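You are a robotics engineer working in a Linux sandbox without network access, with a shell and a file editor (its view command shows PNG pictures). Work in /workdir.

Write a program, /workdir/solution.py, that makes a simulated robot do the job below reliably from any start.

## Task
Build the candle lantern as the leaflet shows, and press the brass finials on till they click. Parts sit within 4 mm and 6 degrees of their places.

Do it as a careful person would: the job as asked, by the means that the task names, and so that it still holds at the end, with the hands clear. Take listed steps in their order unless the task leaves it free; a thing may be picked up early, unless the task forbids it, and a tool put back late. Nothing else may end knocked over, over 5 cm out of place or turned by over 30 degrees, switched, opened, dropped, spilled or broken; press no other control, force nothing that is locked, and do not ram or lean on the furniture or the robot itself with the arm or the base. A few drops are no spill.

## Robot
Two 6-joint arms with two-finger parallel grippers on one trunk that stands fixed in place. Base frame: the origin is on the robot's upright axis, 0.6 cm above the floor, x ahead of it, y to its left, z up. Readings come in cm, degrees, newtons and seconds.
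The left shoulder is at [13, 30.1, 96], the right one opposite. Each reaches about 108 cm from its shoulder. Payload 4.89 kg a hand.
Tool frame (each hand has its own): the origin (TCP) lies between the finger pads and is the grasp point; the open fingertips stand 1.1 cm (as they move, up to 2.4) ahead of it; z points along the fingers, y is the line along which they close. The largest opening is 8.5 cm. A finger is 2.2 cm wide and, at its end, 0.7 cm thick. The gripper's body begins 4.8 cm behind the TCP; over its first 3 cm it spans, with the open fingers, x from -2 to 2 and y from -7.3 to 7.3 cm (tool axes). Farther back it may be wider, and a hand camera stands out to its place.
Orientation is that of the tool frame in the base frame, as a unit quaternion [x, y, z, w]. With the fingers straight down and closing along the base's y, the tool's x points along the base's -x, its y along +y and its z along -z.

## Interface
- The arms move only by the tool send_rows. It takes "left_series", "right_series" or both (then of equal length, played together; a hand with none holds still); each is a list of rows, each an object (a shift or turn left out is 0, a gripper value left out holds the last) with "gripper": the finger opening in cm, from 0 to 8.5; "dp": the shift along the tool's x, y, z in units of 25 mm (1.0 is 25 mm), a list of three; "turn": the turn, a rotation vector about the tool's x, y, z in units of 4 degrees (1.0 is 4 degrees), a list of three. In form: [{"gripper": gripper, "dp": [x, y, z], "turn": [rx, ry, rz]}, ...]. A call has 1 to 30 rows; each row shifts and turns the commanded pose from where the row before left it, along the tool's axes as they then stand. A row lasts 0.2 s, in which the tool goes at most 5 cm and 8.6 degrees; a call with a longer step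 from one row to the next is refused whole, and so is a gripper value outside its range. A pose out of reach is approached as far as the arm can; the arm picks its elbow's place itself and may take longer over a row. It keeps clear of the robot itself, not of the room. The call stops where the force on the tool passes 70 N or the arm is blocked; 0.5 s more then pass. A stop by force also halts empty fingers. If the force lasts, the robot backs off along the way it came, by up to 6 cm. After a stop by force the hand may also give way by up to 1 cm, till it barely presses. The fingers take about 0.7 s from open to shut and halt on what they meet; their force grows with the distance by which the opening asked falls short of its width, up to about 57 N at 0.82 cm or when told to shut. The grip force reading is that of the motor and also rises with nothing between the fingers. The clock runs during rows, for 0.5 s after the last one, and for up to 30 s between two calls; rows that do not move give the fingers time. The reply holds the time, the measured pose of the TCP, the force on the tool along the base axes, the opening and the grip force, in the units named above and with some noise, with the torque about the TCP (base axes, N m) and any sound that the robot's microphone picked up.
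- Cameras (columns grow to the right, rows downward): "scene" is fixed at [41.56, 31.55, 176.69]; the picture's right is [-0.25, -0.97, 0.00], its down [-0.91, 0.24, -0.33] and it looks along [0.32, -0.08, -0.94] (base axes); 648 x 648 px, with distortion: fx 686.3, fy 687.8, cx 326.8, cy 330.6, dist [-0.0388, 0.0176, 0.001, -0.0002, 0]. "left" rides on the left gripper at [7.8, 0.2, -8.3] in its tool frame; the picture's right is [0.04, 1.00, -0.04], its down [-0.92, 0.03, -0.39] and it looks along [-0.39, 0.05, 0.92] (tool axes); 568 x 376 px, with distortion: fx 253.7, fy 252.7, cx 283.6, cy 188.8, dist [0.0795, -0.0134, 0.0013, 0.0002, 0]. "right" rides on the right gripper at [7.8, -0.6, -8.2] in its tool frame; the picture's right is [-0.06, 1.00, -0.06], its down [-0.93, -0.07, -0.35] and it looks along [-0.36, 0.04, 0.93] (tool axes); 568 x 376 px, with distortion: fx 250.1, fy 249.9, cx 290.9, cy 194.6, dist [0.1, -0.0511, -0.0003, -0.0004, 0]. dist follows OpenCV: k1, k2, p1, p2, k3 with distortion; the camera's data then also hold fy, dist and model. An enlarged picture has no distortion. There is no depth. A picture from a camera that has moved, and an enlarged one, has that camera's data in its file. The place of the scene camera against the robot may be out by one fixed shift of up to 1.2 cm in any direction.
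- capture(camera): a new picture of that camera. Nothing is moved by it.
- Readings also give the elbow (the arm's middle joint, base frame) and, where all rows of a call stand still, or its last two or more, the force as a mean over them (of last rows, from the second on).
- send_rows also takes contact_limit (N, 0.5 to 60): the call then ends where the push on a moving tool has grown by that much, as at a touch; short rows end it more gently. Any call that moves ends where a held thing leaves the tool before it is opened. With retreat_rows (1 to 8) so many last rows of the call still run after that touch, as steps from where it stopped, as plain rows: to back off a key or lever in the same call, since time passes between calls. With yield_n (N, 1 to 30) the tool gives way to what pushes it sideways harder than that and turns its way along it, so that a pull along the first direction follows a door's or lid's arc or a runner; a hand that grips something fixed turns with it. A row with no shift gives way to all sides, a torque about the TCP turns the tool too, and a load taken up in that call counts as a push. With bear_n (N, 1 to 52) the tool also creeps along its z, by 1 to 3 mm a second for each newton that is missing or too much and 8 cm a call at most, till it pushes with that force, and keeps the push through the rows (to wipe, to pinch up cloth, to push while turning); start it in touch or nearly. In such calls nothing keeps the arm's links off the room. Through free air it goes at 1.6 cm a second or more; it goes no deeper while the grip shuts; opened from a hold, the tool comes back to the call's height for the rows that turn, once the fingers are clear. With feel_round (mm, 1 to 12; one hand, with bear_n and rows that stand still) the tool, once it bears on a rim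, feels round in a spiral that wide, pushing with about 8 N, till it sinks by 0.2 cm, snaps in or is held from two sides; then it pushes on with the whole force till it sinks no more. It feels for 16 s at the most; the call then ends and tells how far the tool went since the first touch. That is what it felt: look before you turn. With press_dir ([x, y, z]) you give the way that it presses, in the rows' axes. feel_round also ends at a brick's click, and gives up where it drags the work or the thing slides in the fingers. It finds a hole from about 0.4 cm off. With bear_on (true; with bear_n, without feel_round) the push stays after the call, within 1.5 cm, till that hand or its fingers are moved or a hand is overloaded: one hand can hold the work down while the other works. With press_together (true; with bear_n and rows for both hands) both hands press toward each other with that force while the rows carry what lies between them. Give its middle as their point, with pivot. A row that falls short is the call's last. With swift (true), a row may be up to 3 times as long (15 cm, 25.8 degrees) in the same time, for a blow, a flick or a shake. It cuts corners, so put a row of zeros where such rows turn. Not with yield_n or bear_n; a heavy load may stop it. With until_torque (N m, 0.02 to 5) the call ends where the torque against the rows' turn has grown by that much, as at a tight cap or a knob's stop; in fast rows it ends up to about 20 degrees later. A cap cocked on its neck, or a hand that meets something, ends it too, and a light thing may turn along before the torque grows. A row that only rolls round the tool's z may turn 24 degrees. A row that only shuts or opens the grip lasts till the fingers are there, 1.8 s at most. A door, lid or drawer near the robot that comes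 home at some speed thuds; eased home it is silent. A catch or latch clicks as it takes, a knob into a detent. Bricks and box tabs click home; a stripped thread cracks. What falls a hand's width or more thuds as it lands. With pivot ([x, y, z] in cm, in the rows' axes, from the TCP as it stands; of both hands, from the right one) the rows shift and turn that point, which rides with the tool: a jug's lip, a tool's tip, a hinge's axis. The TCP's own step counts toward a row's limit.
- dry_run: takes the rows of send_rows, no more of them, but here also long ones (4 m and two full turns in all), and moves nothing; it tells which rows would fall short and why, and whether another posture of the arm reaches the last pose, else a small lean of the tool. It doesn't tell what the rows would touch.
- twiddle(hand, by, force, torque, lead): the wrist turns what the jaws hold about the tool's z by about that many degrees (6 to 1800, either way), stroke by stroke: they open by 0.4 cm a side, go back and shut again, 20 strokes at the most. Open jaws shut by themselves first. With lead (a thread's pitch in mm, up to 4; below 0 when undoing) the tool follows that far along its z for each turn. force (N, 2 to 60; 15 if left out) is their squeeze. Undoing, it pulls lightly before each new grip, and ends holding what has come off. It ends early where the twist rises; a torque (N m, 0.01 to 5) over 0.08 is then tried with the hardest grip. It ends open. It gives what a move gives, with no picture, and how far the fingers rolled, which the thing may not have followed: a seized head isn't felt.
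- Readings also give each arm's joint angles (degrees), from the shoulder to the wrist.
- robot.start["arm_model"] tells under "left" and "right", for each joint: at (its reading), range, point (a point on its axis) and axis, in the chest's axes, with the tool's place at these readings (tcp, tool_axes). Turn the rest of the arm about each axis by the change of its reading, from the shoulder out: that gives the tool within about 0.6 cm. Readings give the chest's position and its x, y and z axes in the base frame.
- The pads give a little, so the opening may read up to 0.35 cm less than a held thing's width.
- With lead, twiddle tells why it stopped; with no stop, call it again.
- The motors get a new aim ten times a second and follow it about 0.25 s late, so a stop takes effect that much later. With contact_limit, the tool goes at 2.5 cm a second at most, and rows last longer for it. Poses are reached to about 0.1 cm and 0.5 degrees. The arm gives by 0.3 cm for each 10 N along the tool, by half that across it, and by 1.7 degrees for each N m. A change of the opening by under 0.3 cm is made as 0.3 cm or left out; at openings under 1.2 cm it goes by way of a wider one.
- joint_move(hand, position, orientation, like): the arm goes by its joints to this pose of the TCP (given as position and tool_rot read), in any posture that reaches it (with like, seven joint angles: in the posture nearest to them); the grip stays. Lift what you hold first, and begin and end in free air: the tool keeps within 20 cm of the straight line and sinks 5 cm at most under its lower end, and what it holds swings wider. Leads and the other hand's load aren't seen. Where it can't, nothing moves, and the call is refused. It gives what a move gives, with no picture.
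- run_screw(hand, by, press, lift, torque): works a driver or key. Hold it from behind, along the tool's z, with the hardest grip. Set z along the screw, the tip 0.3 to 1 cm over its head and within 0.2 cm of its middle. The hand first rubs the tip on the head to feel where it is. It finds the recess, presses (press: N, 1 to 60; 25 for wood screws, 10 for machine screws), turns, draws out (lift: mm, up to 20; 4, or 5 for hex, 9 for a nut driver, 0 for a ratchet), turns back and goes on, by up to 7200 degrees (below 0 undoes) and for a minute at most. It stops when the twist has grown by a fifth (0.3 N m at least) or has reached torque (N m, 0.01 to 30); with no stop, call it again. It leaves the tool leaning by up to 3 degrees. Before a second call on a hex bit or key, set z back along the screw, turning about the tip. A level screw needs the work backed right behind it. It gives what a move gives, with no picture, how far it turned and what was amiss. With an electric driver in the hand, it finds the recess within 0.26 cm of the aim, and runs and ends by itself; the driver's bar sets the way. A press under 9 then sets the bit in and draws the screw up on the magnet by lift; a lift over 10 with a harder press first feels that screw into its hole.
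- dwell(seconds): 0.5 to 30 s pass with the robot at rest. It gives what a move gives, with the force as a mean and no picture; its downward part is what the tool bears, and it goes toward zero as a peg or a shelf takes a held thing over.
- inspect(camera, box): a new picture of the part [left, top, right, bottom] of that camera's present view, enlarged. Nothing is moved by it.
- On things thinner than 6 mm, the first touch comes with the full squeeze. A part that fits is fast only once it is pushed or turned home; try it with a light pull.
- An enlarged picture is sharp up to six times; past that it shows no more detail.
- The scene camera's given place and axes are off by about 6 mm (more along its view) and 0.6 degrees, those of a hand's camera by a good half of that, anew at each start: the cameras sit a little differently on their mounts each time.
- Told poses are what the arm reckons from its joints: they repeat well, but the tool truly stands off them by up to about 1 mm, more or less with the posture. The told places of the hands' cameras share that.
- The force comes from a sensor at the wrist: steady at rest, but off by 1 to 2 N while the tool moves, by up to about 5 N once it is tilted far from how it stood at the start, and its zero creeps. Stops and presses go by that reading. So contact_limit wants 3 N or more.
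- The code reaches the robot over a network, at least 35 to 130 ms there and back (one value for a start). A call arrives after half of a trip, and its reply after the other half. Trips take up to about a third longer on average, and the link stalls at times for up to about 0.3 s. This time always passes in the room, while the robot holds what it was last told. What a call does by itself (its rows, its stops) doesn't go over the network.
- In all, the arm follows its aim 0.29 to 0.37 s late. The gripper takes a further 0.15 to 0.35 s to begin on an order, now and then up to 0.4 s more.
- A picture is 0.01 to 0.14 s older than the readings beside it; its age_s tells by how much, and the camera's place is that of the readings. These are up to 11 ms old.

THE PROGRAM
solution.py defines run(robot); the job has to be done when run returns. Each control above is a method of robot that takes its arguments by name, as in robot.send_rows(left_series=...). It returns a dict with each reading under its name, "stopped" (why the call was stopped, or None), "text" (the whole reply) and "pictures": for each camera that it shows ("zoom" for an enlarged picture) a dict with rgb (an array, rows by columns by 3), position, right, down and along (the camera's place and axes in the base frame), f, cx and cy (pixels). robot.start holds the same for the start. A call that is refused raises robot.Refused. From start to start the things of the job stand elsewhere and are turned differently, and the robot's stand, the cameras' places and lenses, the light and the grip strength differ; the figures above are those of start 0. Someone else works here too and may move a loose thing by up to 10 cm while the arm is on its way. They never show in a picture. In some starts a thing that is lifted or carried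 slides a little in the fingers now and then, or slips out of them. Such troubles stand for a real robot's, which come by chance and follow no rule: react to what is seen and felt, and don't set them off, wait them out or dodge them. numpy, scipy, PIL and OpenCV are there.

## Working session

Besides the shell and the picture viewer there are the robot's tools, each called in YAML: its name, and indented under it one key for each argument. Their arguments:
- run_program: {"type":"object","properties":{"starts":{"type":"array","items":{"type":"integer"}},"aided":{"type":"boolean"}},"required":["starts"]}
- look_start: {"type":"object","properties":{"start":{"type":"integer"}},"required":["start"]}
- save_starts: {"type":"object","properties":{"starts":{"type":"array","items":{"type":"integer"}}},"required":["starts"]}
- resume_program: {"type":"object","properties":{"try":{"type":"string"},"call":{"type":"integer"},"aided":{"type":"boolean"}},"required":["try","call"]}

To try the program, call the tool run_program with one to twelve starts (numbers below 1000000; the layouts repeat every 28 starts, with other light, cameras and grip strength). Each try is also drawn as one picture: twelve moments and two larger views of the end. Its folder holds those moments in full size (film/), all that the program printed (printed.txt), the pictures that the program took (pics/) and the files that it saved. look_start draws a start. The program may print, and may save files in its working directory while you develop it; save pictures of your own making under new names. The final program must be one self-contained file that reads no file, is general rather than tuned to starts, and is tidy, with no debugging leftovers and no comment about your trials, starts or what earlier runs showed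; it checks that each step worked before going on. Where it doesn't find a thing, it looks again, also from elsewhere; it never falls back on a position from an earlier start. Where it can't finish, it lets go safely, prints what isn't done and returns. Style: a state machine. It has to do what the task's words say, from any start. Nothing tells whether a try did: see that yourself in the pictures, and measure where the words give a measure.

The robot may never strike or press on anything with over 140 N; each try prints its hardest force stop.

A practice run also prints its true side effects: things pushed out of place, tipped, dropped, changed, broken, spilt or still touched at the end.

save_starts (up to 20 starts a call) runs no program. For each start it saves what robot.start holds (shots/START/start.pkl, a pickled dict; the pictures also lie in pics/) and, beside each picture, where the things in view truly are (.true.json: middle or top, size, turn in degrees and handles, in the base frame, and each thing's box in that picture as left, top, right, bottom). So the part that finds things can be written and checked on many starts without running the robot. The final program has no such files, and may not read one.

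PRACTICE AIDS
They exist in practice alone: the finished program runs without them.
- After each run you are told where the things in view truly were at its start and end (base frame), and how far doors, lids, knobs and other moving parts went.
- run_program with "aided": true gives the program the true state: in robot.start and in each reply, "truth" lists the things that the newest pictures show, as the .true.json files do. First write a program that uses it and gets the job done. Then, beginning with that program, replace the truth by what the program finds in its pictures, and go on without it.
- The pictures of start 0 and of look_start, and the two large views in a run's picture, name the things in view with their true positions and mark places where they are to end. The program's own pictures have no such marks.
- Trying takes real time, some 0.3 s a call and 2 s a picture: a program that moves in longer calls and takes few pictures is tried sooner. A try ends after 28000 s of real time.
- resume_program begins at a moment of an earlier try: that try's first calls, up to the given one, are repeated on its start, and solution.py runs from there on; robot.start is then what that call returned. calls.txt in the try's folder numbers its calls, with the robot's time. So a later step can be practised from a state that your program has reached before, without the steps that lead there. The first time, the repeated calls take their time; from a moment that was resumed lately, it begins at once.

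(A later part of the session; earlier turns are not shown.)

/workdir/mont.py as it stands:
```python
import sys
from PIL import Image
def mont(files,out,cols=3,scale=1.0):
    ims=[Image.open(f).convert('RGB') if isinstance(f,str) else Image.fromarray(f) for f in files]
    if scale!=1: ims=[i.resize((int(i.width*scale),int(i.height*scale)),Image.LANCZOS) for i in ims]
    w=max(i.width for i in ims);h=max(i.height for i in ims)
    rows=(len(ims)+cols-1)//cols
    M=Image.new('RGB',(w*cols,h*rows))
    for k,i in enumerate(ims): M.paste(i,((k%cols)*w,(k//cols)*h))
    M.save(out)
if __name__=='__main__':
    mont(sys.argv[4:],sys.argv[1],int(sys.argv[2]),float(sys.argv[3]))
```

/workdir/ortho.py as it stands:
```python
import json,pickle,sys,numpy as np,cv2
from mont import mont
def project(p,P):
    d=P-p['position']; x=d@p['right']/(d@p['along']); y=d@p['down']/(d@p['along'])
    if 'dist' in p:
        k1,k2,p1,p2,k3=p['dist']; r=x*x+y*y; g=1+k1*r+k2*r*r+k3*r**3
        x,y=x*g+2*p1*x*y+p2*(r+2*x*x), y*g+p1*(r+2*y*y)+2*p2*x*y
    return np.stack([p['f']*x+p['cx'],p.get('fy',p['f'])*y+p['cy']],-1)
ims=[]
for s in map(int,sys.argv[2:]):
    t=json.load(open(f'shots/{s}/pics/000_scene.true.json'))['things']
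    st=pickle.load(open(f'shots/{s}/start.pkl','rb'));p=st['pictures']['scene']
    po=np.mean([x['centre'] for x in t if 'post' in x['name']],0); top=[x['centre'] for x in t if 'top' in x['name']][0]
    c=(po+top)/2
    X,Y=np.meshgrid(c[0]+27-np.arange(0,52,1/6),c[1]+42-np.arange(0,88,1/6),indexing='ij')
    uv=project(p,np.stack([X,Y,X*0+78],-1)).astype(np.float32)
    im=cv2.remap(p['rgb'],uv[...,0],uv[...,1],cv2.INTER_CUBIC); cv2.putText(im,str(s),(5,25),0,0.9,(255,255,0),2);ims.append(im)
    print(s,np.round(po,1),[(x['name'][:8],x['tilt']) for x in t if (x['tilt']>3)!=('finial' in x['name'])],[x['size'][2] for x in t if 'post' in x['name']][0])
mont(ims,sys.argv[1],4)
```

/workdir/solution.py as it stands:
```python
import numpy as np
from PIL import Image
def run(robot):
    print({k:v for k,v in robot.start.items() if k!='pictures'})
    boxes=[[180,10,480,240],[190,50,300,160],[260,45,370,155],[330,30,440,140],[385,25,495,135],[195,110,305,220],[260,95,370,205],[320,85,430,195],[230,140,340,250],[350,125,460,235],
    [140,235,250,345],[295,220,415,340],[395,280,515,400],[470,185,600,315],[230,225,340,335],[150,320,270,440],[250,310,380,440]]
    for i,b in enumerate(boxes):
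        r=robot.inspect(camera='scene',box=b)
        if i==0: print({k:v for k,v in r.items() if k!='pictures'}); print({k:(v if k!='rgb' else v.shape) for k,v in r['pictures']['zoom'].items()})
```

View /workdir/tmp/a.png

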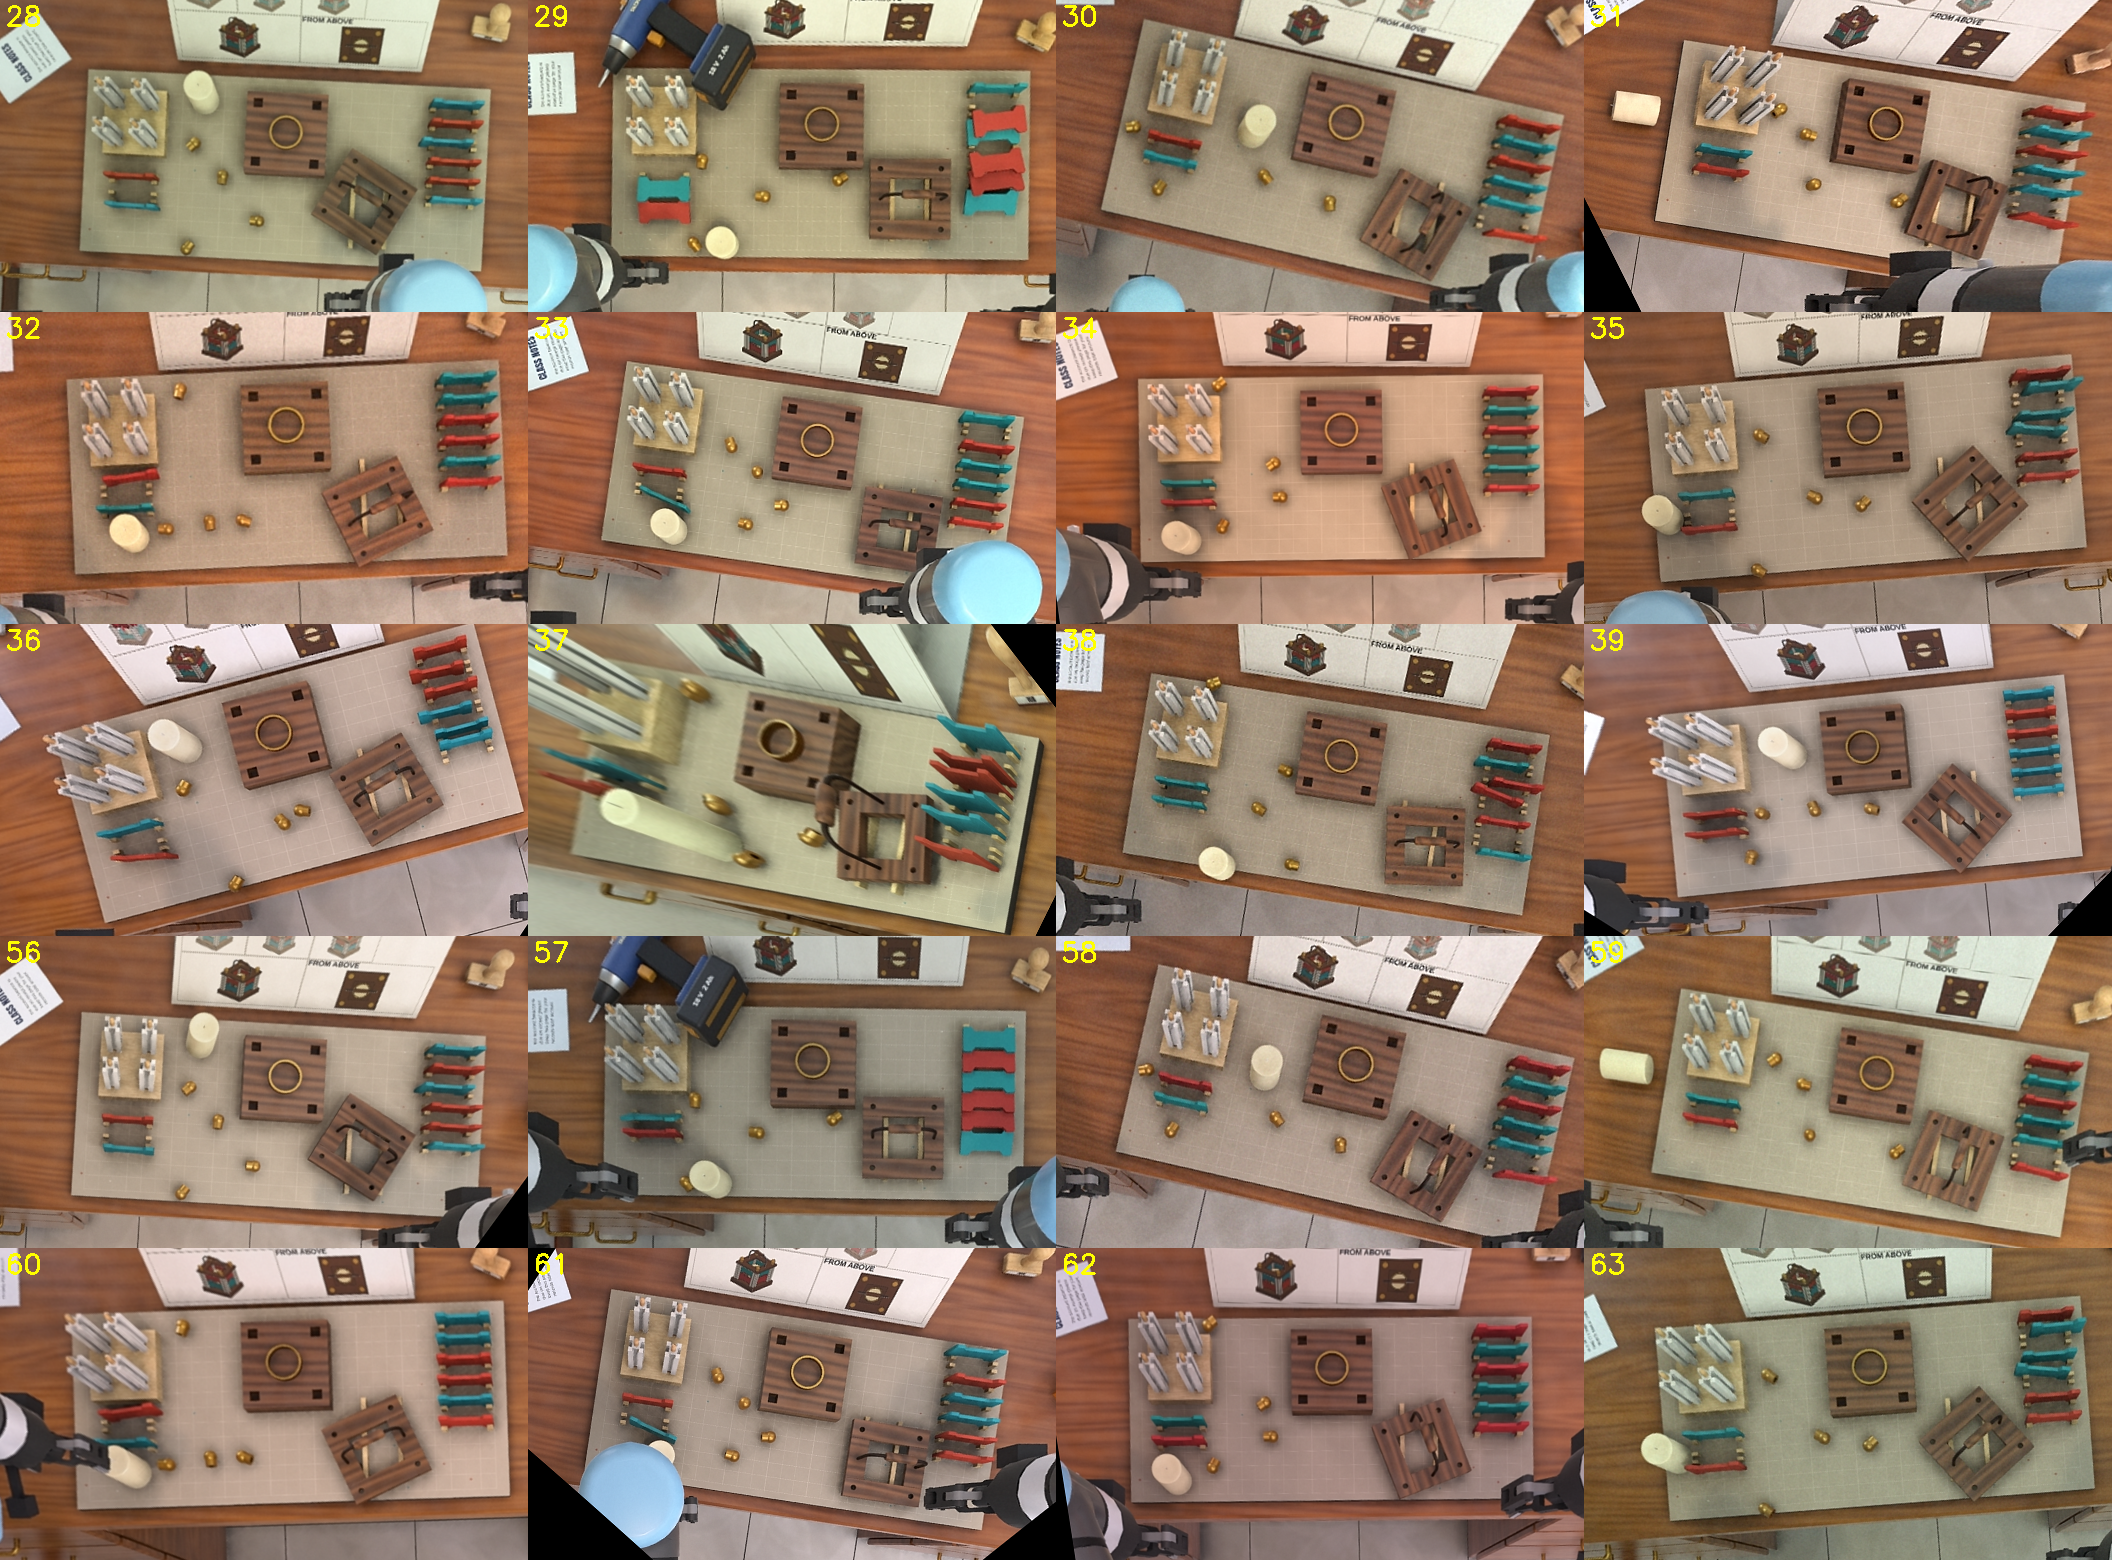

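save_starts:
  starts: [12,13,14,15,16,17,40,41,42,43,44,45,85,113,141,169]

```text
shots/12: start.pkl, pics/000_scene.true.json, pics/000_right.true.json, pics/000_left.true.json
shots/13: start.pkl, pics/000_scene.true.json, pics/000_right.true.json, pics/000_left.true.json
shots/14: start.pkl, pics/000_scene.true.json, pics/000_right.true.json, pics/000_left.true.json
shots/15: start.pkl, pics/000_scene.true.json, pics/000_right.true.json, pics/000_left.true.json
shots/16: start.pkl, pics/000_scene.true.json, pics/000_right.true.json, pics/000_left.true.json
shots/17: start.pkl, pics/000_scene.true.json, pics/000_right.true.json, pics/000_left.true.json
shots/40: start.pkl, pics/000_scene.true.json, pics/000_right.true.json, pics/000_left.true.json
shots/41: start.pkl, pics/000_scene.true.json, pics/000_right.true.json, pics/000_left.true.json
shots/42: start.pkl, pics/000_scene.true.json, pics/000_right.true.json, pics/000_left.true.json
shots/43: start.pkl, pics/000_scene.true.json, pics/000_right.true.json, pics/000_left.true.json
shots/44: start.pkl, pics/000_scene.true.json, pics/000_right.true.json, pics/000_left.true.json
shots/45: start.pkl, pics/000_scene.true.json, pics/000_right.true.json, pics/000_left.true.json
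shots/85: start.pkl, pics/000_scene.true.json, pics/000_right.true.json, pics/000_left.true.json
shots/113: start.pkl, pics/000_scene.true.json, pics/000_right.true.json, pics/000_left.true.json
shots/141: start.pkl, pics/000_scene.true.json, pics/000_right.true.json, pics/000_left.true.json
shots/169: start.pkl, pics/000_scene.true.json, pics/000_right.true.json, pics/000_left.true.json
```

```bash
cd /workdir; python3 ortho.py tmp/a.png {12..17} 40 41 85 113 141 169; python3 -c "
import json,pickle,os,numpy as np
for s in sorted(map(int,os.listdir('shots'))):
    st=pickle.load(open(f'shots/{s}/start.pkl','rb'));p=st['pictures']['scene']
    print(s,np.round(st['left_position']),np.round(st['right_position']),p['position'].round(),p['along'].round(2),p['f'],p['rgb'].shape[:2], st['pictures']['left']['f'],(st['pictures']['left']['position']-st['left_position']).round(1),st['pictures']['left']['along'].round(2))
"
```

```text
12 [89.2 39.6 84. ] [('brass fi', 0)] 12.0
13 [92.6 22.8 83.7] [] 12.6
14 [78.6 52.1 84.6] [] 12.3
15 [74.8 66.  83.6] [('pillar c', 90)] 12.0
16 [96.2 30.  83.7] [] 12.4
17 [78.4 56.2 83.8] [] 12.3
40 [89.2 39.6 84. ] [('brass fi', 0)] 12.0
41 [92.6 22.8 83.7] [] 12.6
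85 [87.5 44.3 83.5] [('teal sla', 80), ('teal sla', 80), ('teal sla', 114), ('teal sla', 26), ('red slat', 80), ('red slat', 79), ('red slat', 73), ('red slat', 24)] 12.5
113 [87.5 44.3 83.5] [('teal sla', 80), ('teal sla', 80), ('teal sla', 114), ('red slat', 80), ('red slat', 78), ('red slat', 72)] 12.5
141 [87.5 44.3 83.5] [('teal sla', 80), ('teal sla', 80), ('teal sla', 114), ('teal sla', 75), ('red slat', 80), ('red slat', 79), ('red slat', 73), ('red slat', 113)] 12.5
169 [87.4 44.3 83.5] [('teal sla', 68), ('teal sla', 15), ('teal sla', 74), ('red slat', 65), ('red slat', 32), ('red slat', 113)] 12.5
0 [ 39.  46. 110.] [ 56.  -3. 108.] [ 42.  32. 177.] [ 0.32 -0.08 -0.94] 686.3 (648, 648) 253.7 [-7.6  0.2  8.3] [ 0.39  0.05 -0.92]
1 [ 63.  46. 108.] [ 55.  -8. 101.] [ 55.  28. 177.] [ 0.21 -0.06 -0.98] 569.2 (648, 648) 282.9 [-8.1 -0.3  7.9] [ 0.37 -0.02 -0.93]
2 [ 61.  48. 106.] [ 67. -23. 107.] [ 47.  27. 177.] [ 0.28 -0.22 -0.93] 569.7 (648, 648) 256.0 [-8.3 -0.3  8.2] [ 0.46  0.03 -0.89]
3 [ 61.  28. 104.] [ 66. -20. 103.] [ 47.  44. 210.] [ 0.21 -0.3  -0.93] 835.1 (648, 648) 257.2 [-7.9  0.2  8.4] [ 0.48  0.   -0.88]
4 [ 51.  32. 103.] [ 55. -11. 107.] [ 48.  24. 179.] [ 0.35 -0.06 -0.93] 641.9 (648, 648) 310.2 [-7.8 -0.2  8.1] [ 0.46 -0.01 -0.89]
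5 [ 61.  32. 110.] [ 54. -14. 111.] [ 39.  15. 173.] [ 0.34 -0.07 -0.94] 641.8 (648, 648) 246.1 [-8.2 -0.6  8.3] [ 0.5  -0.06 -0.87]
6 [ 49.  34. 111.] [ 56.  -5. 110.] [ 42.  31. 210.] [ 0.3  -0.07 -0.95] 843.4 (648, 648) 264.9 [-7.2  0.5  8. ] [ 0.45 -0.04 -0.89]
7 [ 40.  50. 109.] [ 56.  -3. 102.] [ 41.  51. 175.] [ 0.26 -0.18 -0.95] 544.6 (648, 648) 252.7 [-7.6  0.2  8.4] [ 0.49  0.03 -0.87]
8 [ 34.  52. 109.] [ 44. -43. 103.] [ 41.  -2. 200.] [ 0.23  0.38 -0.89] 829.4 (648, 648) 254.0 [-7.7  0.2  8.1] [ 0.42 -0.02 -0.9 ]
9 [ 62.  27. 112.] [ 55. -12. 111.] [ 49.  -6. 177.] [ 0.39  0.21 -0.9 ] 596.0 (648, 648) 236.6 [-7.6  0.2  8. ] [ 0.5   0.02 -0.86]
10 [ 57.  28. 110.] [ 54. -17. 107.] [ 42.   4. 174.] [ 0.43  0.11 -0.89] 603.4 (648, 648) 295.9 [-8.   0.3  8.1] [ 0.36 -0.02 -0.93]
11 [ 43.  46. 109.] [ 44. -47. 111.] [ 44.  17. 200.] [ 0.29  0.16 -0.94] 801.8 (648, 648) 294.5 [-8.  -0.2  8.1] [ 0.38  0.03 -0.92]
12 [ 62.  47. 103.] [ 56.  -0. 109.] [ 56.  15. 178.] [ 0.24  0.01 -0.97] 649.3 (648, 648) 242.3 [-7.6 -0.2  8.6] [ 0.49 -0.04 -0.87]
13 [ 53.  19. 104.] [ 58. -18. 108.] [ 60.  30. 177.] [ 0.19 -0.34 -0.92] 588.2 (648, 648) 254.9 [-7.9 -0.6  7.9] [ 0.38  0.06 -0.92]
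14 [ 38.  53. 112.] [ 44. -44. 109.] [ 36. -15. 192.] [ 0.31  0.41 -0.86] 769.8 (648, 648) 300.5 [-7.7 -0.5  8. ] [ 0.46  0.03 -0.89]
15 [ 35.  50. 109.] [ 45. -43. 108.] [ 13.  93. 202.] [ 0.45 -0.37 -0.81] 835.1 (648, 648) 305.9 [-7.6  0.5  8.6] [ 0.5  -0.06 -0.86]
16 [ 60.  32. 106.] [ 65. -21. 106.] [ 60.  34. 174.] [ 0.23 -0.24 -0.94] 574.5 (648, 648) 278.3 [-7.4 -0.4  8.3] [ 0.38  0.05 -0.92]
17 [ 51.  57. 112.] [ 56.  -1. 107.] [ 51.  25. 177.] [ 0.21  0.04 -0.98] 623.7 (648, 648) 285.5 [-8.3 -0.6  8.3] [ 0.5   0.01 -0.87]
28 [ 50.  44. 105.] [ 56.   4. 104.] [ 56.  16. 176.] [ 0.25  0.07 -0.97] 624.5 (648, 648) 287.2 [-8.3 -0.5  8.4] [ 0.43  0.01 -0.9 ]
29 [ 62.  46. 102.] [ 56.  -5. 106.] [ 60.  26. 178.] [ 0.17 -0.03 -0.98] 538.8 (648, 648) 296.8 [-8.   0.3  8.2] [ 0.36  0.03 -0.93]
30 [ 53.  36. 102.] [ 55. -10. 101.] [ 50.  40. 209.] [ 0.19 -0.27 -0.94] 794.0 (648, 648) 292.1 [-7.5 -0.2  8.2] [ 0.45  0.06 -0.89]
31 [ 56.  24. 108.] [ 54. -16. 105.] [ 59.  58. 166.] [ 0.25 -0.51 -0.82] 673.8 (648, 648) 251.2 [-8.1 -0.4  8. ] [ 0.42  0.03 -0.91]
32 [ 49.  45. 106.] [ 55. -10. 104.] [ 50.  24. 179.] [ 0.23 -0.02 -0.97] 533.6 (648, 648) 296.7 [-8.2  0.2  8.2] [ 0.47 -0.   -0.88]
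33 [ 48.  28. 110.] [ 55. -11. 106.] [ 52.   4. 178.] [ 0.17 -0.   -0.98] 608.8 (648, 648) 262.4 [-7.8 -0.2  8.6] [ 0.45  0.05 -0.89]
34 [ 58.  44. 111.] [ 56.  -5. 101.] [ 56.  22. 177.] [ 0.26  0.01 -0.97] 674.6 (648, 648) 288.2 [-7.6 -0.4  8.4] [ 0.49  0.03 -0.87]
35 [ 47.  52. 107.] [ 47.  -1. 110.] [ 47.  40. 178.] [ 0.3  -0.09 -0.95] 576.1 (648, 648) 282.0 [-8.2  0.1  8.3] [ 0.48  0.03 -0.88]
36 [ 40.  51. 111.] [ 47.   3. 111.] [ 48.  13. 178.] [ 0.22  0.32 -0.92] 621.6 (648, 648) 304.5 [-8.   0.2  8.5] [ 0.45  0.02 -0.89]
37 [ 67.  37. 107.] [ 53. -18. 110.] [ 40. -64. 123.] [ 0.41  0.83 -0.37] 654.9 (648, 648) 256.4 [-8.1  0.2  8.5] [ 0.4   0.04 -0.91]
38 [ 61.  41. 107.] [ 54. -13. 112.] [ 59.  12. 179.] [ 0.13  0.01 -0.99] 592.5 (648, 648) 266.7 [-7.4 -0.1  8. ] [ 0.45  0.02 -0.89]
39 [ 56.  52. 103.] [ 56.  -4. 102.] [ 55.   5. 172.] [ 0.29  0.3  -0.91] 665.3 (648, 648) 259.3 [-8.1 -0.1  8.1] [ 0.41  0.01 -0.91]
40 [ 42.  43. 109.] [ 55.  -8. 105.] [ 45.  23. 179.] [ 0.31 -0.06 -0.95] 699.3 (648, 648) 289.0 [-7.6 -0.4  8.3] [ 0.48  0.04 -0.88]
41 [ 64.  29. 105.] [ 52. -21. 108.] [ 38.   2. 176.] [ 0.42  0.02 -0.91] 577.2 (648, 648) 303.9 [-8.4 -0.5  8.4] [ 0.36  0.06 -0.93]
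42 [ 34.  45. 113.] [ 47.   7. 112.] [ 37.  22. 180.] [ 0.36  0.07 -0.93] 634.0 (648, 648) 236.3 [-8.2 -0.5  8.1] [ 0.44 -0.07 -0.9 ]
43 [ 43.  49. 108.] [ 56.   4. 103.] [ 39.  46. 172.] [ 0.34 -0.05 -0.94] 620.8 (648, 648) 237.3 [-7.9 -0.4  8.2] [ 0.47 -0.06 -0.88]
44 [ 60.  32. 102.] [ 55. -11. 108.] [ 53.   6. 177.] [ 0.33  0.02 -0.94] 625.9 (648, 648) 268.3 [-7.6 -0.2  8.2] [ 0.5  -0.05 -0.87]
45 [ 46.  42. 103.] [ 56.  -5. 106.] [ 51.  27. 177.] [ 0.23  0.02 -0.97] 595.4 (648, 648) 246.2 [-7.7  0.2  8.1] [ 0.42 -0.01 -0.91]
56 [ 47.  52. 110.] [ 56.   4. 102.] [ 52.  40. 178.] [ 0.24 -0.14 -0.96] 696.5 (648, 648) 250.6 [-7.8  0.5  8.1] [ 0.45 -0.06 -0.89]
57 [ 60.  40. 111.] [ 56.  -7. 109.] [ 49.   8. 176.] [ 0.33  0.12 -0.94] 612.4 (648, 648) 268.2 [-7.7  0.5  7.9] [ 0.39 -0.01 -0.92]
58 [ 62.  44. 103.] [ 55. -13. 110.] [ 53.  22. 176.] [ 0.22 -0.17 -0.96] 542.9 (648, 648) 285.6 [-8.  -0.1  8. ] [ 0.39  0.01 -0.92]
59 [ 56.  34. 111.] [ 67. -25. 103.] [ 52.  10. 180.] [ 0.26 -0.03 -0.97] 632.3 (648, 648) 298.2 [-8.2  0.5  8. ] [ 0.4  -0.07 -0.91]
60 [ 60.  38. 106.] [ 44. -52. 102.] [ 28. -28. 222.] [ 0.31  0.34 -0.89] 843.4 (648, 648) 251.9 [-7.8  0.3  8.5] [ 0.43 -0.05 -0.9 ]
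61 [ 59.  29. 106.] [ 61. -14. 102.] [ 56.  29. 174.] [ 0.29 -0.26 -0.92] 757.3 (648, 648) 295.6 [-7.6 -0.2  8.1] [ 0.43  0.06 -0.9 ]
62 [ 51.  47. 103.] [ 56.  -4. 107.] [ 41.  24. 173.] [ 0.43 -0.02 -0.9 ] 672.6 (648, 648) 291.1 [-7.9  0.3  8.5] [ 0.44 -0.07 -0.89]
63 [ 42.  48. 105.] [ 47.   1. 112.] [ 44.  17. 177.] [ 0.32  0.17 -0.93] 618.9 (648, 648) 252.8 [-7.8 -0.4  8.4] [ 0.43 -0.05 -0.9 ]
85 [ 53.  32. 107.] [ 64. -15. 103.] [ 56.  47. 173.] [ 0.26 -0.28 -0.93] 583.8 (648, 648) 234.5 [-8.3  0.5  8.6] [ 0.39  0.04 -0.92]
113 [ 51.  32. 106.] [ 55.  -8. 108.] [ 60.  27. 178.] [ 0.24 -0.09 -0.97] 634.1 (648, 648) 284.4 [-8.2 -0.7  8.2] [ 0.42 -0.02 -0.91]
141 [ 60.  42. 106.] [ 56.  -5. 103.] [ 60.  13. 179.] [ 0.15  0.03 -0.99] 678.1 (648, 648) 259.2 [-7.3 -0.3  7.9] [ 0.4  -0.02 -0.92]
169 [ 58.  50. 110.] [ 56.  -5. 107.] [ 56.  17. 178.] [ 0.17  0.03 -0.98] 589.1 (648, 648) 262.1 [-7.7  0.2  8.4] [ 0.5   0.06 -0.87]
```

View /workdir/tmp/a.png

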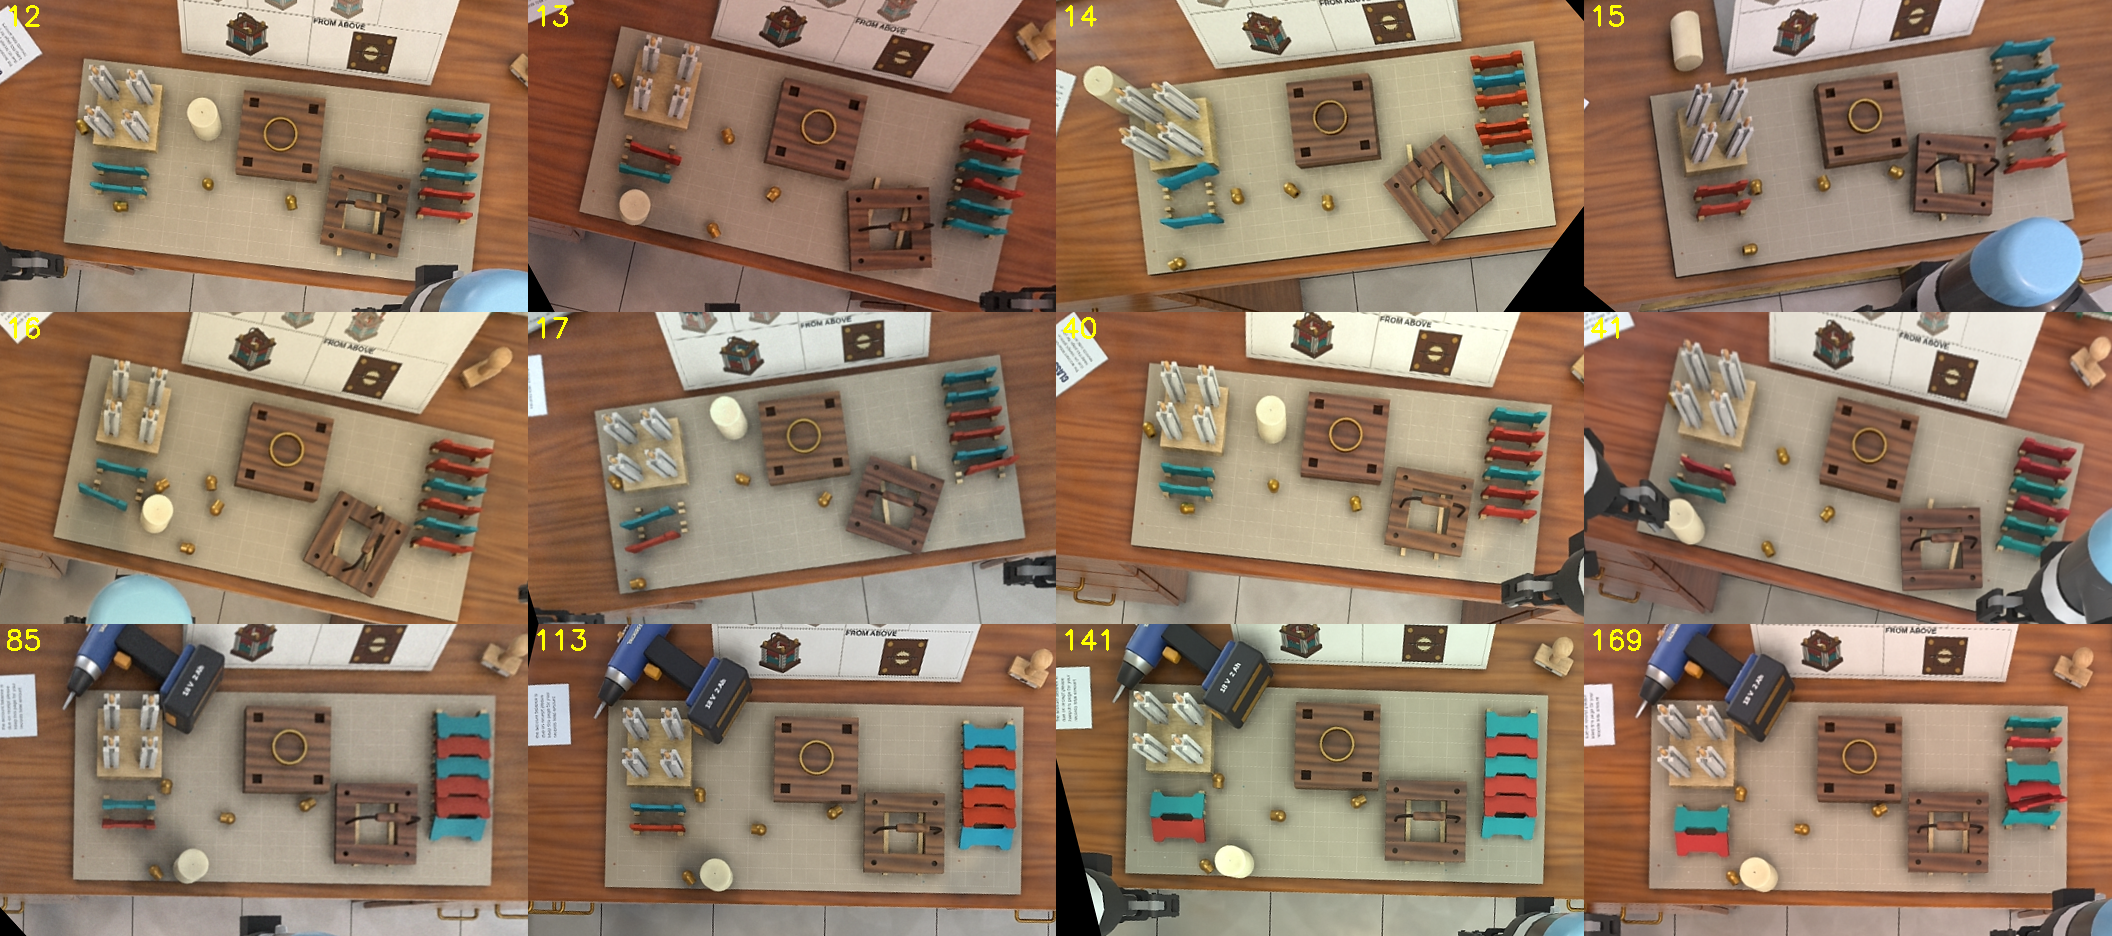

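```bash
cd /workdir
mkdir -p src; cat > src/probe_lib.py <<'E'
import numpy as np, time, pickle
from scipy.spatial.transform import Rotation as Rot
class P:
    def __init__(s,robot):
        s.r=robot; s.last=robot.start; s.cmd={h:s.pose(h) for h in('left','right')}; s.n=0
    def pose(s,h):
        T=np.eye(4);T[:3,:3]=Rot.from_quat(s.last[h+'_tool_rot']).as_matrix();T[:3,3]=s.last[h+'_position'];return T
    def go(s,h,T,grip=None,step=4.0,still=0,**kw):
        A=s.cmd[h]; rv=Rot.from_matrix(A[:3,:3].T@T[:3,:3]).as_rotvec()
        n=int(max(1,np.ceil(np.linalg.norm(T[:3,3]-A[:3,3])/step),np.ceil(np.degrees(np.linalg.norm(rv))/8)))
        rows=[];R=A[:3,:3]
        for i in range(n):
            row={'dp':list(map(float,R.T@(T[:3,3]-A[:3,3])/n/2.5)),'turn':list(map(float,np.degrees(rv)/n/4))}
            if grip is not None: row['gripper']=grip
            rows.append(row);R=R@Rot.from_rotvec(rv/n).as_matrix()
        rows+=[{}]*still
        for k in range(0,len(rows),30):
            t=time.time();s.last=s.r.send_rows(**{h+'_series':rows[k:k+30]},**kw)
        M=s.pose(h); s.cmd[h]=T.copy() if not s.last['stopped'] else M
        print('go',h,T[:3,3].round(2),'err',(M[:3,3]-T[:3,3]).round(2),np.degrees(Rot.from_matrix(M[:3,:3]@T[:3,:3].T).as_rotvec()).round(2),'w',s.last[h+'_width'],s.last[h+'_grip_force'],'F',s.last[h+'_force'],s.last['stopped'],list(s.last['pictures']),'t',s.last['time_s'],round(time.time()-t,1),s.last[h+'_joint angles'])
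        return s.last
def tool(p,yaw=0,tilt=0,az=0):
    T=np.eye(4);a=np.radians(az)
    T[:3,:3]=(Rot.from_rotvec(np.radians(tilt)*np.array([np.sin(a),-np.cos(a),0]))*Rot.from_euler('z',yaw,degrees=True)).as_matrix()@np.diag([-1,1,-1]);T[:3,3]=p;return T
E
cat src/probe_lib.py > solution.py; cat >> solution.py <<'E'
def run(robot):
    p=P(robot)
    r=p.go('right',tool([50,-25,108]))
    print(r['text'])
    b=np.array([84.5,14.5,0])
    for yaw in (0,80,-80,140):
        r=p.go('left',tool(b+[0,0,100],yaw))
        r=p.go('left',tool(b+[0,0,93],yaw),still=2)
        r=robot.inspect(camera='left',box=[134,38,434,338])
    print(r['text'],{k:(v if k!='rgb' else v.shape) for k,v in r['pictures']['zoom'].items()})
    r=robot.capture(camera='left');print(r['text'],r.keys())
    p.go('left',tool(b+[0,0,100],-3))
    p.go('left',tool([83.2,45.1,100],-2),grip=4.5)
    robot.inspect(camera='left',box=[134,38,434,338])
    p.go('left',tool([83.2,45.1,86],-2))
    r=p.go('left',tool([83.2,45.1,86],-2),grip=0); print(r['text'])
    p.go('left',tool([83.2,45.1,102],-2))
    robot.inspect(camera='left',box=[0,0,568,376])
    p.go('left',tool([66,10,104],0))
    robot.inspect(camera='left',box=[174,156,394,376])
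    p.go('right',tool([58,-6,102],0,60,60))
    robot.capture(camera='right')
    robot.capture(camera='scene')
    robot.inspect(camera='right',box=[0,0,568,376])
    print(robot.dry_run(left_series=[{'dp':[-20,0,0]}]))
    r=robot.dwell(seconds=0.5);print(r['text'])
E
```

```text
(no output)
```

run_program:
  starts: [0]

```text
start 0: the program ran to its end; ended at 38 s after 29 calls; force stops 0; side effects: none; picture: runs/005_start0/film.png
truly, at the start (base frame, cm): grooved post middle [89.4, 44.8, 83.0], turned 87.0 degrees; grooved post middle [89.1, 39.1, 83.0], turned 87.0 degrees; grooved post middle [83.2, 45.1, 83.0], turned 88.0 degrees; grooved post middle [82.9, 39.4, 83.0], turned 174.0 degrees; teal slat middle [72.0, 42.4, 78.6], turned -94.0 degrees; teal slat middle [82.5, -10.1, 78.6], turned 87.0 degrees; teal slat middle [72.8, -11.6, 78.6], turned 87.0 degrees; teal slat middle [88.9, -11.9, 78.6], turned -93.0 degrees; red slat middle [76.9, 42.6, 78.6], turned -93.0 degrees; red slat middle [79.2, -11.4, 78.6], turned 87.0 degrees; red slat middle [76.0, -11.2, 78.6], turned 87.0 degrees; red slat middle [85.7, -11.7, 78.6], turned -93.0 degrees; pillar candle middle [90.4, 30.5, 80.2], turned 78.0 degrees; lantern top middle [72.8, 3.4, 80.9], turned 58.0 degrees; brass finial middle [82.7, 32.3, 77.5], turned 129.0 degrees; brass finial middle [69.6, 21.5, 77.5], turned 83.0 degrees
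truly, at the end (base frame, cm): grooved post middle [89.4, 44.8, 83.0], turned 87.0 degrees; grooved post middle [89.1, 39.1, 83.0], turned 87.0 degrees; grooved post middle [83.2, 45.1, 83.0], turned 88.0 degrees; grooved post middle [82.9, 39.4, 83.0], turned 174.0 degrees; teal slat middle [72.0, 42.4, 78.6], turned -94.0 degrees; teal slat middle [82.6, -10.1, 78.6], turned 88.0 degrees; teal slat middle [72.8, -11.6, 78.6], turned 87.0 degrees; teal slat middle [88.9, -11.9, 78.6], turned -93.0 degrees; red slat middle [76.9, 42.5, 78.6], turned -93.0 degrees; red slat middle [79.3, -11.4, 78.6], turned 87.0 degrees; red slat middle [76.0, -11.2, 78.6], turned 87.0 degrees; red slat middle [85.7, -11.7, 78.6], turned -93.0 degrees; pillar candle middle [90.4, 30.5, 80.2], turned 78.0 degrees; lantern top middle [72.8, 3.4, 80.9], turned 58.0 degrees; brass finial middle [82.8, 32.3, 77.5], turned 42.0 degrees; brass finial middle [69.7, 21.5, 77.5], turned -4.0 degrees
 73.1, 0.0, 25.0, 98.3, 90.3, -163.6]
go left [83.2 45.1 86. ] err [  1.27 -48.03  -7.09] [ -0.53   0.19 176.84] w 0.0 46.9 F [-4.6, 3.4, 29.9] None [] t 31.4 6.9 [21.3, 72.6, 0.0, 25.8, 98.8, 90.0, -163.8]
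time_s: 31.4
left_position: [84.47, -2.93, 78.91]
left_tool_rot: [0.999, -0.045, 0.003, 0.001]
left_force: [-4.6, 3.4, 29.9]
left_mean force: [-4.37, 2.44, 28.84]
left_moment: [0.13, 0.35, -0.02]
left_width: 0.0
left_grip_force: 46.9
left_joint angles: [21.3, 72.6, 0.0, 25.8, 98.8, 90.0, -163.8]
left_elbow: [43.49, 26.6, 108.7]
right_position: [49.86, -25.0, 108.04]
right_tool_rot: [0.0, 1.0, 0.0, 0.0]
right_force: [0.4, 0.4, -0.4]
right_mean force: [0.46, 0.32, -0.65]
right_moment: [-0.05, 0.05, 0.0]
right_width: 8.53
right_grip_force: 0.0
right_joint angles: [4.6, -4.8, 0.0, 103.7, 99.0, 90.0, 4.6]
right_elbow: [2.42, -41.59, 138.39]
left joints allow a turn about the tool's z of: [10.0, -330.0]
chest position: [-0.08, 0.01, 95.98]
chest axes: [[1.0, 0.0, 0.0009], [0.0, 1.0, -0.0001], [-0.0009, 0.0001, 1.0]]
go left [ 83.2  45.1 102. ] err [  1.22 -48.15 -13.79] [-5.3000e-01  1.0000e-02  1.7696e+02] w 0.0 43.8 F [-0.2, -0.5, -0.6] stopped in row 3 (left hand): the held thing left the tool; the commanded pose is now the measured one [] t 32.7 2.7 [21.4, 70.7, 0.0, 15.9, 87.0, 90.1, -163.7]
go left [ 66.  10. 104.] err [ 17.17 -12.23 -14.69] [ -0.5    0.17 163.45] w 0.0 44.4 F [0.2, -0.3, 0.4] None [] t 34.0 1.2 [21.2, 65.1, 0.0, 25.6, 91.1, 90.0, -175.3]
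go right [ 58.  -6. 102.] err [-0.07 -0.03  0.05] [-0.18 -0.02  0.07] w 8.53 0.0 F [-1.0, -3.1, -1.1] None [] t 36.5 2.3 [6.0, 14.8, 0.0, 125.2, 185.3, 45.6, 25.2]
{'stopped': None, 'text': 'every row is in reach', 'every row is in reach': '', 'pictures': {}}
time_s: 38.1
left_position: [83.14, -2.23, 89.3]
left_tool_rot: [0.99, -0.144, 0.003, 0.001]
left_force: [0.4, -0.2, -0.5]
left_mean force: [0.29, -0.34, -0.29]
left_moment: [0.03, 0.05, -0.01]
left_width: 0.0
left_grip_force: 44.4
left_joint angles: [21.2, 65.0, 0.0, 25.7, 91.1, 90.0, -175.4]
left_elbow: [41.69, 27.4, 113.92]
right_position: [57.95, -6.02, 102.05]
right_tool_rot: [-0.002, 0.866, 0.434, 0.25]
right_force: [-0.9, -3.5, -1.0]
right_mean force: [-1.11, -3.35, -1.12]
right_moment: [0.44, -0.1, 0.17]
right_width: 8.53
right_grip_force: 0.0
right_joint angles: [5.9, 15.0, 0.0, 125.2, 185.6, 45.3, 25.2]
right_elbow: [16.79, -40.19, 137.1]
chest position: [-0.01, 0.0, 96.01]
chest axes: [[1.0, 0.0, 0.0], [0.0, 1.0, 0.0], [0.0, 0.0, 1.0]]
```

```bash
cd /workdir; head -c 6000 runs/005_start0/printed.txt | grep -v -E '^(left_|right_|chest)' | cut -c1-420; ls runs/005_start0/pics | grep png
```

```text
go right [ 50. -25. 108.] err [-0.05  0.03 -0.02] [0.23 0.   0.  ] w 8.53 0.0 F [0.1, 0.7, 0.1] None [] t 2.0 1.4 [4.6, -4.8, 0.0, 103.9, 99.1, 89.8, 4.5]
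time_s: 2.0
right joints allow a turn about the tool's z of: [170.0, -180.0]
go left [ 84.5  14.5 100. ] err [ 0.03 -0.02  0.02] [0.11 0.11 0.  ] w 8.53 0.0 F [0.1, -0.1, 0.0] None [] t 5.8 2.7 [10.0, 50.9, 0.0, 37.0, 87.8, 90.0, 10.0]
go left [84.5 14.5 93. ] err [0.08 0.02 0.02] [0. 0. 0.] w 8.53 0.1 F [-0.1, 0.1, -0.2] None [] t 7.4 1.5 [10.0, 51.6, 0.0, 46.0, 97.6, 90.0, 10.0]
go left [ 84.5  14.5 100. ] err [0.07 0.02 0.04] [ 0.15 -0.18 -0.14] w 8.53 0.1 F [-0.1, 0.0, -0.2] None [] t 10.6 2.3 [10.1, 50.7, 0.0, 37.3, 88.2, 90.2, 90.0]
go left [84.5 14.5 93. ] err [0.02 0.04 0.09] [ 0.06 -0.25 -0.23] w 8.53 0.0 F [0.1, -0.1, 0.0] None [] t 12.2 1.2 [10.1, 51.3, 0.0, 46.4, 98.0, 90.1, 89.9]
go left [ 84.5  14.5 100. ] err [ 0.07  0.02 -0.05] [-0.06 -0.25 -0.1 ] w 8.53 0.1 F [0.2, 0.3, -0.2] None [] t 17.3 3.7 [10.0, 50.7, 0.0, 37.5, 88.4, 90.0, -70.1]
go left [84.5 14.5 93. ] err [ 0.07  0.02 -0.04] [-0.06 -0.25 -0.1 ] w 8.53 0.0 F [-0.3, -0.2, 0.0] None [] t 18.9 1.6 [10.0, 51.4, 0.0, 46.5, 98.1, 90.0, -70.0]
go left [ 84.5  14.5 100. ] err [ 0.04 -0.09 -1.72] [ 0.25 -0.34 34.38] w 8.53 0.0 F [-0.2, 0.0, -0.1] None [] t 22.6 2.8 [10.2, 50.7, 0.0, 39.9, 90.8, 90.3, -175.4]
go left [84.5 14.5 93. ] err [ 0.05 -0.08 -1.67] [ 0.25 -0.34 34.5 ] w 8.53 0.0 F [-0.2, 0.1, 0.2] None [] t 24.2 1.6 [10.2, 52.0, 0.0, 47.8, 99.9, 90.3, -175.3]
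1.28 times; it has an f, cx and cy of its own {'position': array([92.1 , 13.47, 99.62]), 'right': array([-0.0519, -0.9981,  0.0332]), 'down': array([-0.9207,  0.0607,  0.3855]), 'along': array([-0.3868, -0.0106, -0.9221]), 'f': 325.1, 'cx': 283.4, 'cy': 189.5, 'age_s': 0.032, 'rgb': (377, 568, 3)}
taken dict_keys(['stopped', 'text', 'taken', 'pictures'])
go left [ 84.5  14.5 100. ] err [ 0.05 -0.09 -8.66] [ -0.37  -0.52 177.5 ] w 8.53 0.0 F [-0.2, 0.3, 0.2] None [] t 25.5 0.8 [10.2, 52.0, 0.0, 47.7, 99.9, 90.3, -175.3]
go left [ 83.2  45.1 100. ] err [  1.15 -48.18  -8.86] [ -0.36  -0.53 177.07] w 4.51 0.0 F [-0.5, 0.0, 0.1] None [] t 27.5 1.6 [21.5, 75.4, 0.0, 2.0, 77.4, 90.4, -163.5]
go left [83.2 45.1 86. ] err [  1.27 -48.16  -7.32] [ -0.54  -0.34 177.07] w 4.64 6.4 F [-3.3, 1.1, 25.7] None [] t 29.2 2.0 [21.4, 73.1, 0.0, 25.0, 98.3, 90.3, -163.6]
go left [83.2 45.1 86. ] err [  1.27 -48.03  -7.09] [ -0.53   0.19 176.84] w 0.0 46.9 F [-4.6, 3.4, 29.9] None [] t 31.4 6.9 [21.3, 72.6, 0.0, 25.8, 98.8, 90.0, -163.8]
time_s: 31.4
left joints allow a turn about the tool's z of: [10.0, -330.0]
go left [ 83.2  45.1 102. ] err [  1.22 -48.15 -13.79] [-5.3000e-01  1.0000e-02  1.7696e+02] w 0.0 43.8 F [-0.2, -0.5, -0.6] stopped in row 3 (left hand): the held thing left the tool; the commanded pose is now the measured one [] t 32.7 2.7 [21.4, 70.7, 0.0, 15.9, 87.0, 90.1, -163.7]
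go left [ 66.  10. 104.] err [ 17.17 -12.23 -14.69] [ -0.5    0.17 163.45] w 0.0 44.4 F [0.2, -0.3, 0.4] None [] t 34.0 1.2 [21.2, 65.1, 0.0, 25.6, 91.1, 90.0, -175.3]
go right [ 58.  -6. 102.] err [-0.07 -0.03  0.05] [-0.18 -0.02  0.07] w 8.53 0.0 F [-1.0, -3.1, -1.1] None [] t 36.5 2.3 [6.0, 14.8, 0.0, 125.2, 185.3, 45.6, 25.2]
{'stopped': None, 'text': 'every row is in reach', 'every row is in reach': '', 'pictures': {}}
time_s: 38.1
000_left.png
000_right.png
000_scene.png
005_zoom.png
009_zoom.png
013_zoom.png
017_zoom.png
018_left.png
021_zoom.png
026_zoom.png
028_zoom.png
031_right.png
032_scene.png
033_zoom.png
```

```bash
cd /workdir; P=runs/005_start0/pics; python3 mont.py tmp/a.png 3 1 $P/{005,009,013}_zoom.png $P/018_left.png $P/031_right.png $P/032_scene.png; python3 -c "
import cv2,scipy,numpy;print(cv2.__version__,scipy.__version__,numpy.__version__)"; pip list 2>/dev/null | head -30; which gcc cc
```

```text
4.12.0 1.16.1 2.3.5which: no gcc in (/usr/local/sbin:/usr/local/bin:/usr/sbin:/usr/bin:/sbin:/bin)
which: no cc in (/usr/local/sbin:/usr/local/bin:/usr/sbin:/usr/bin:/sbin:/bin)
```

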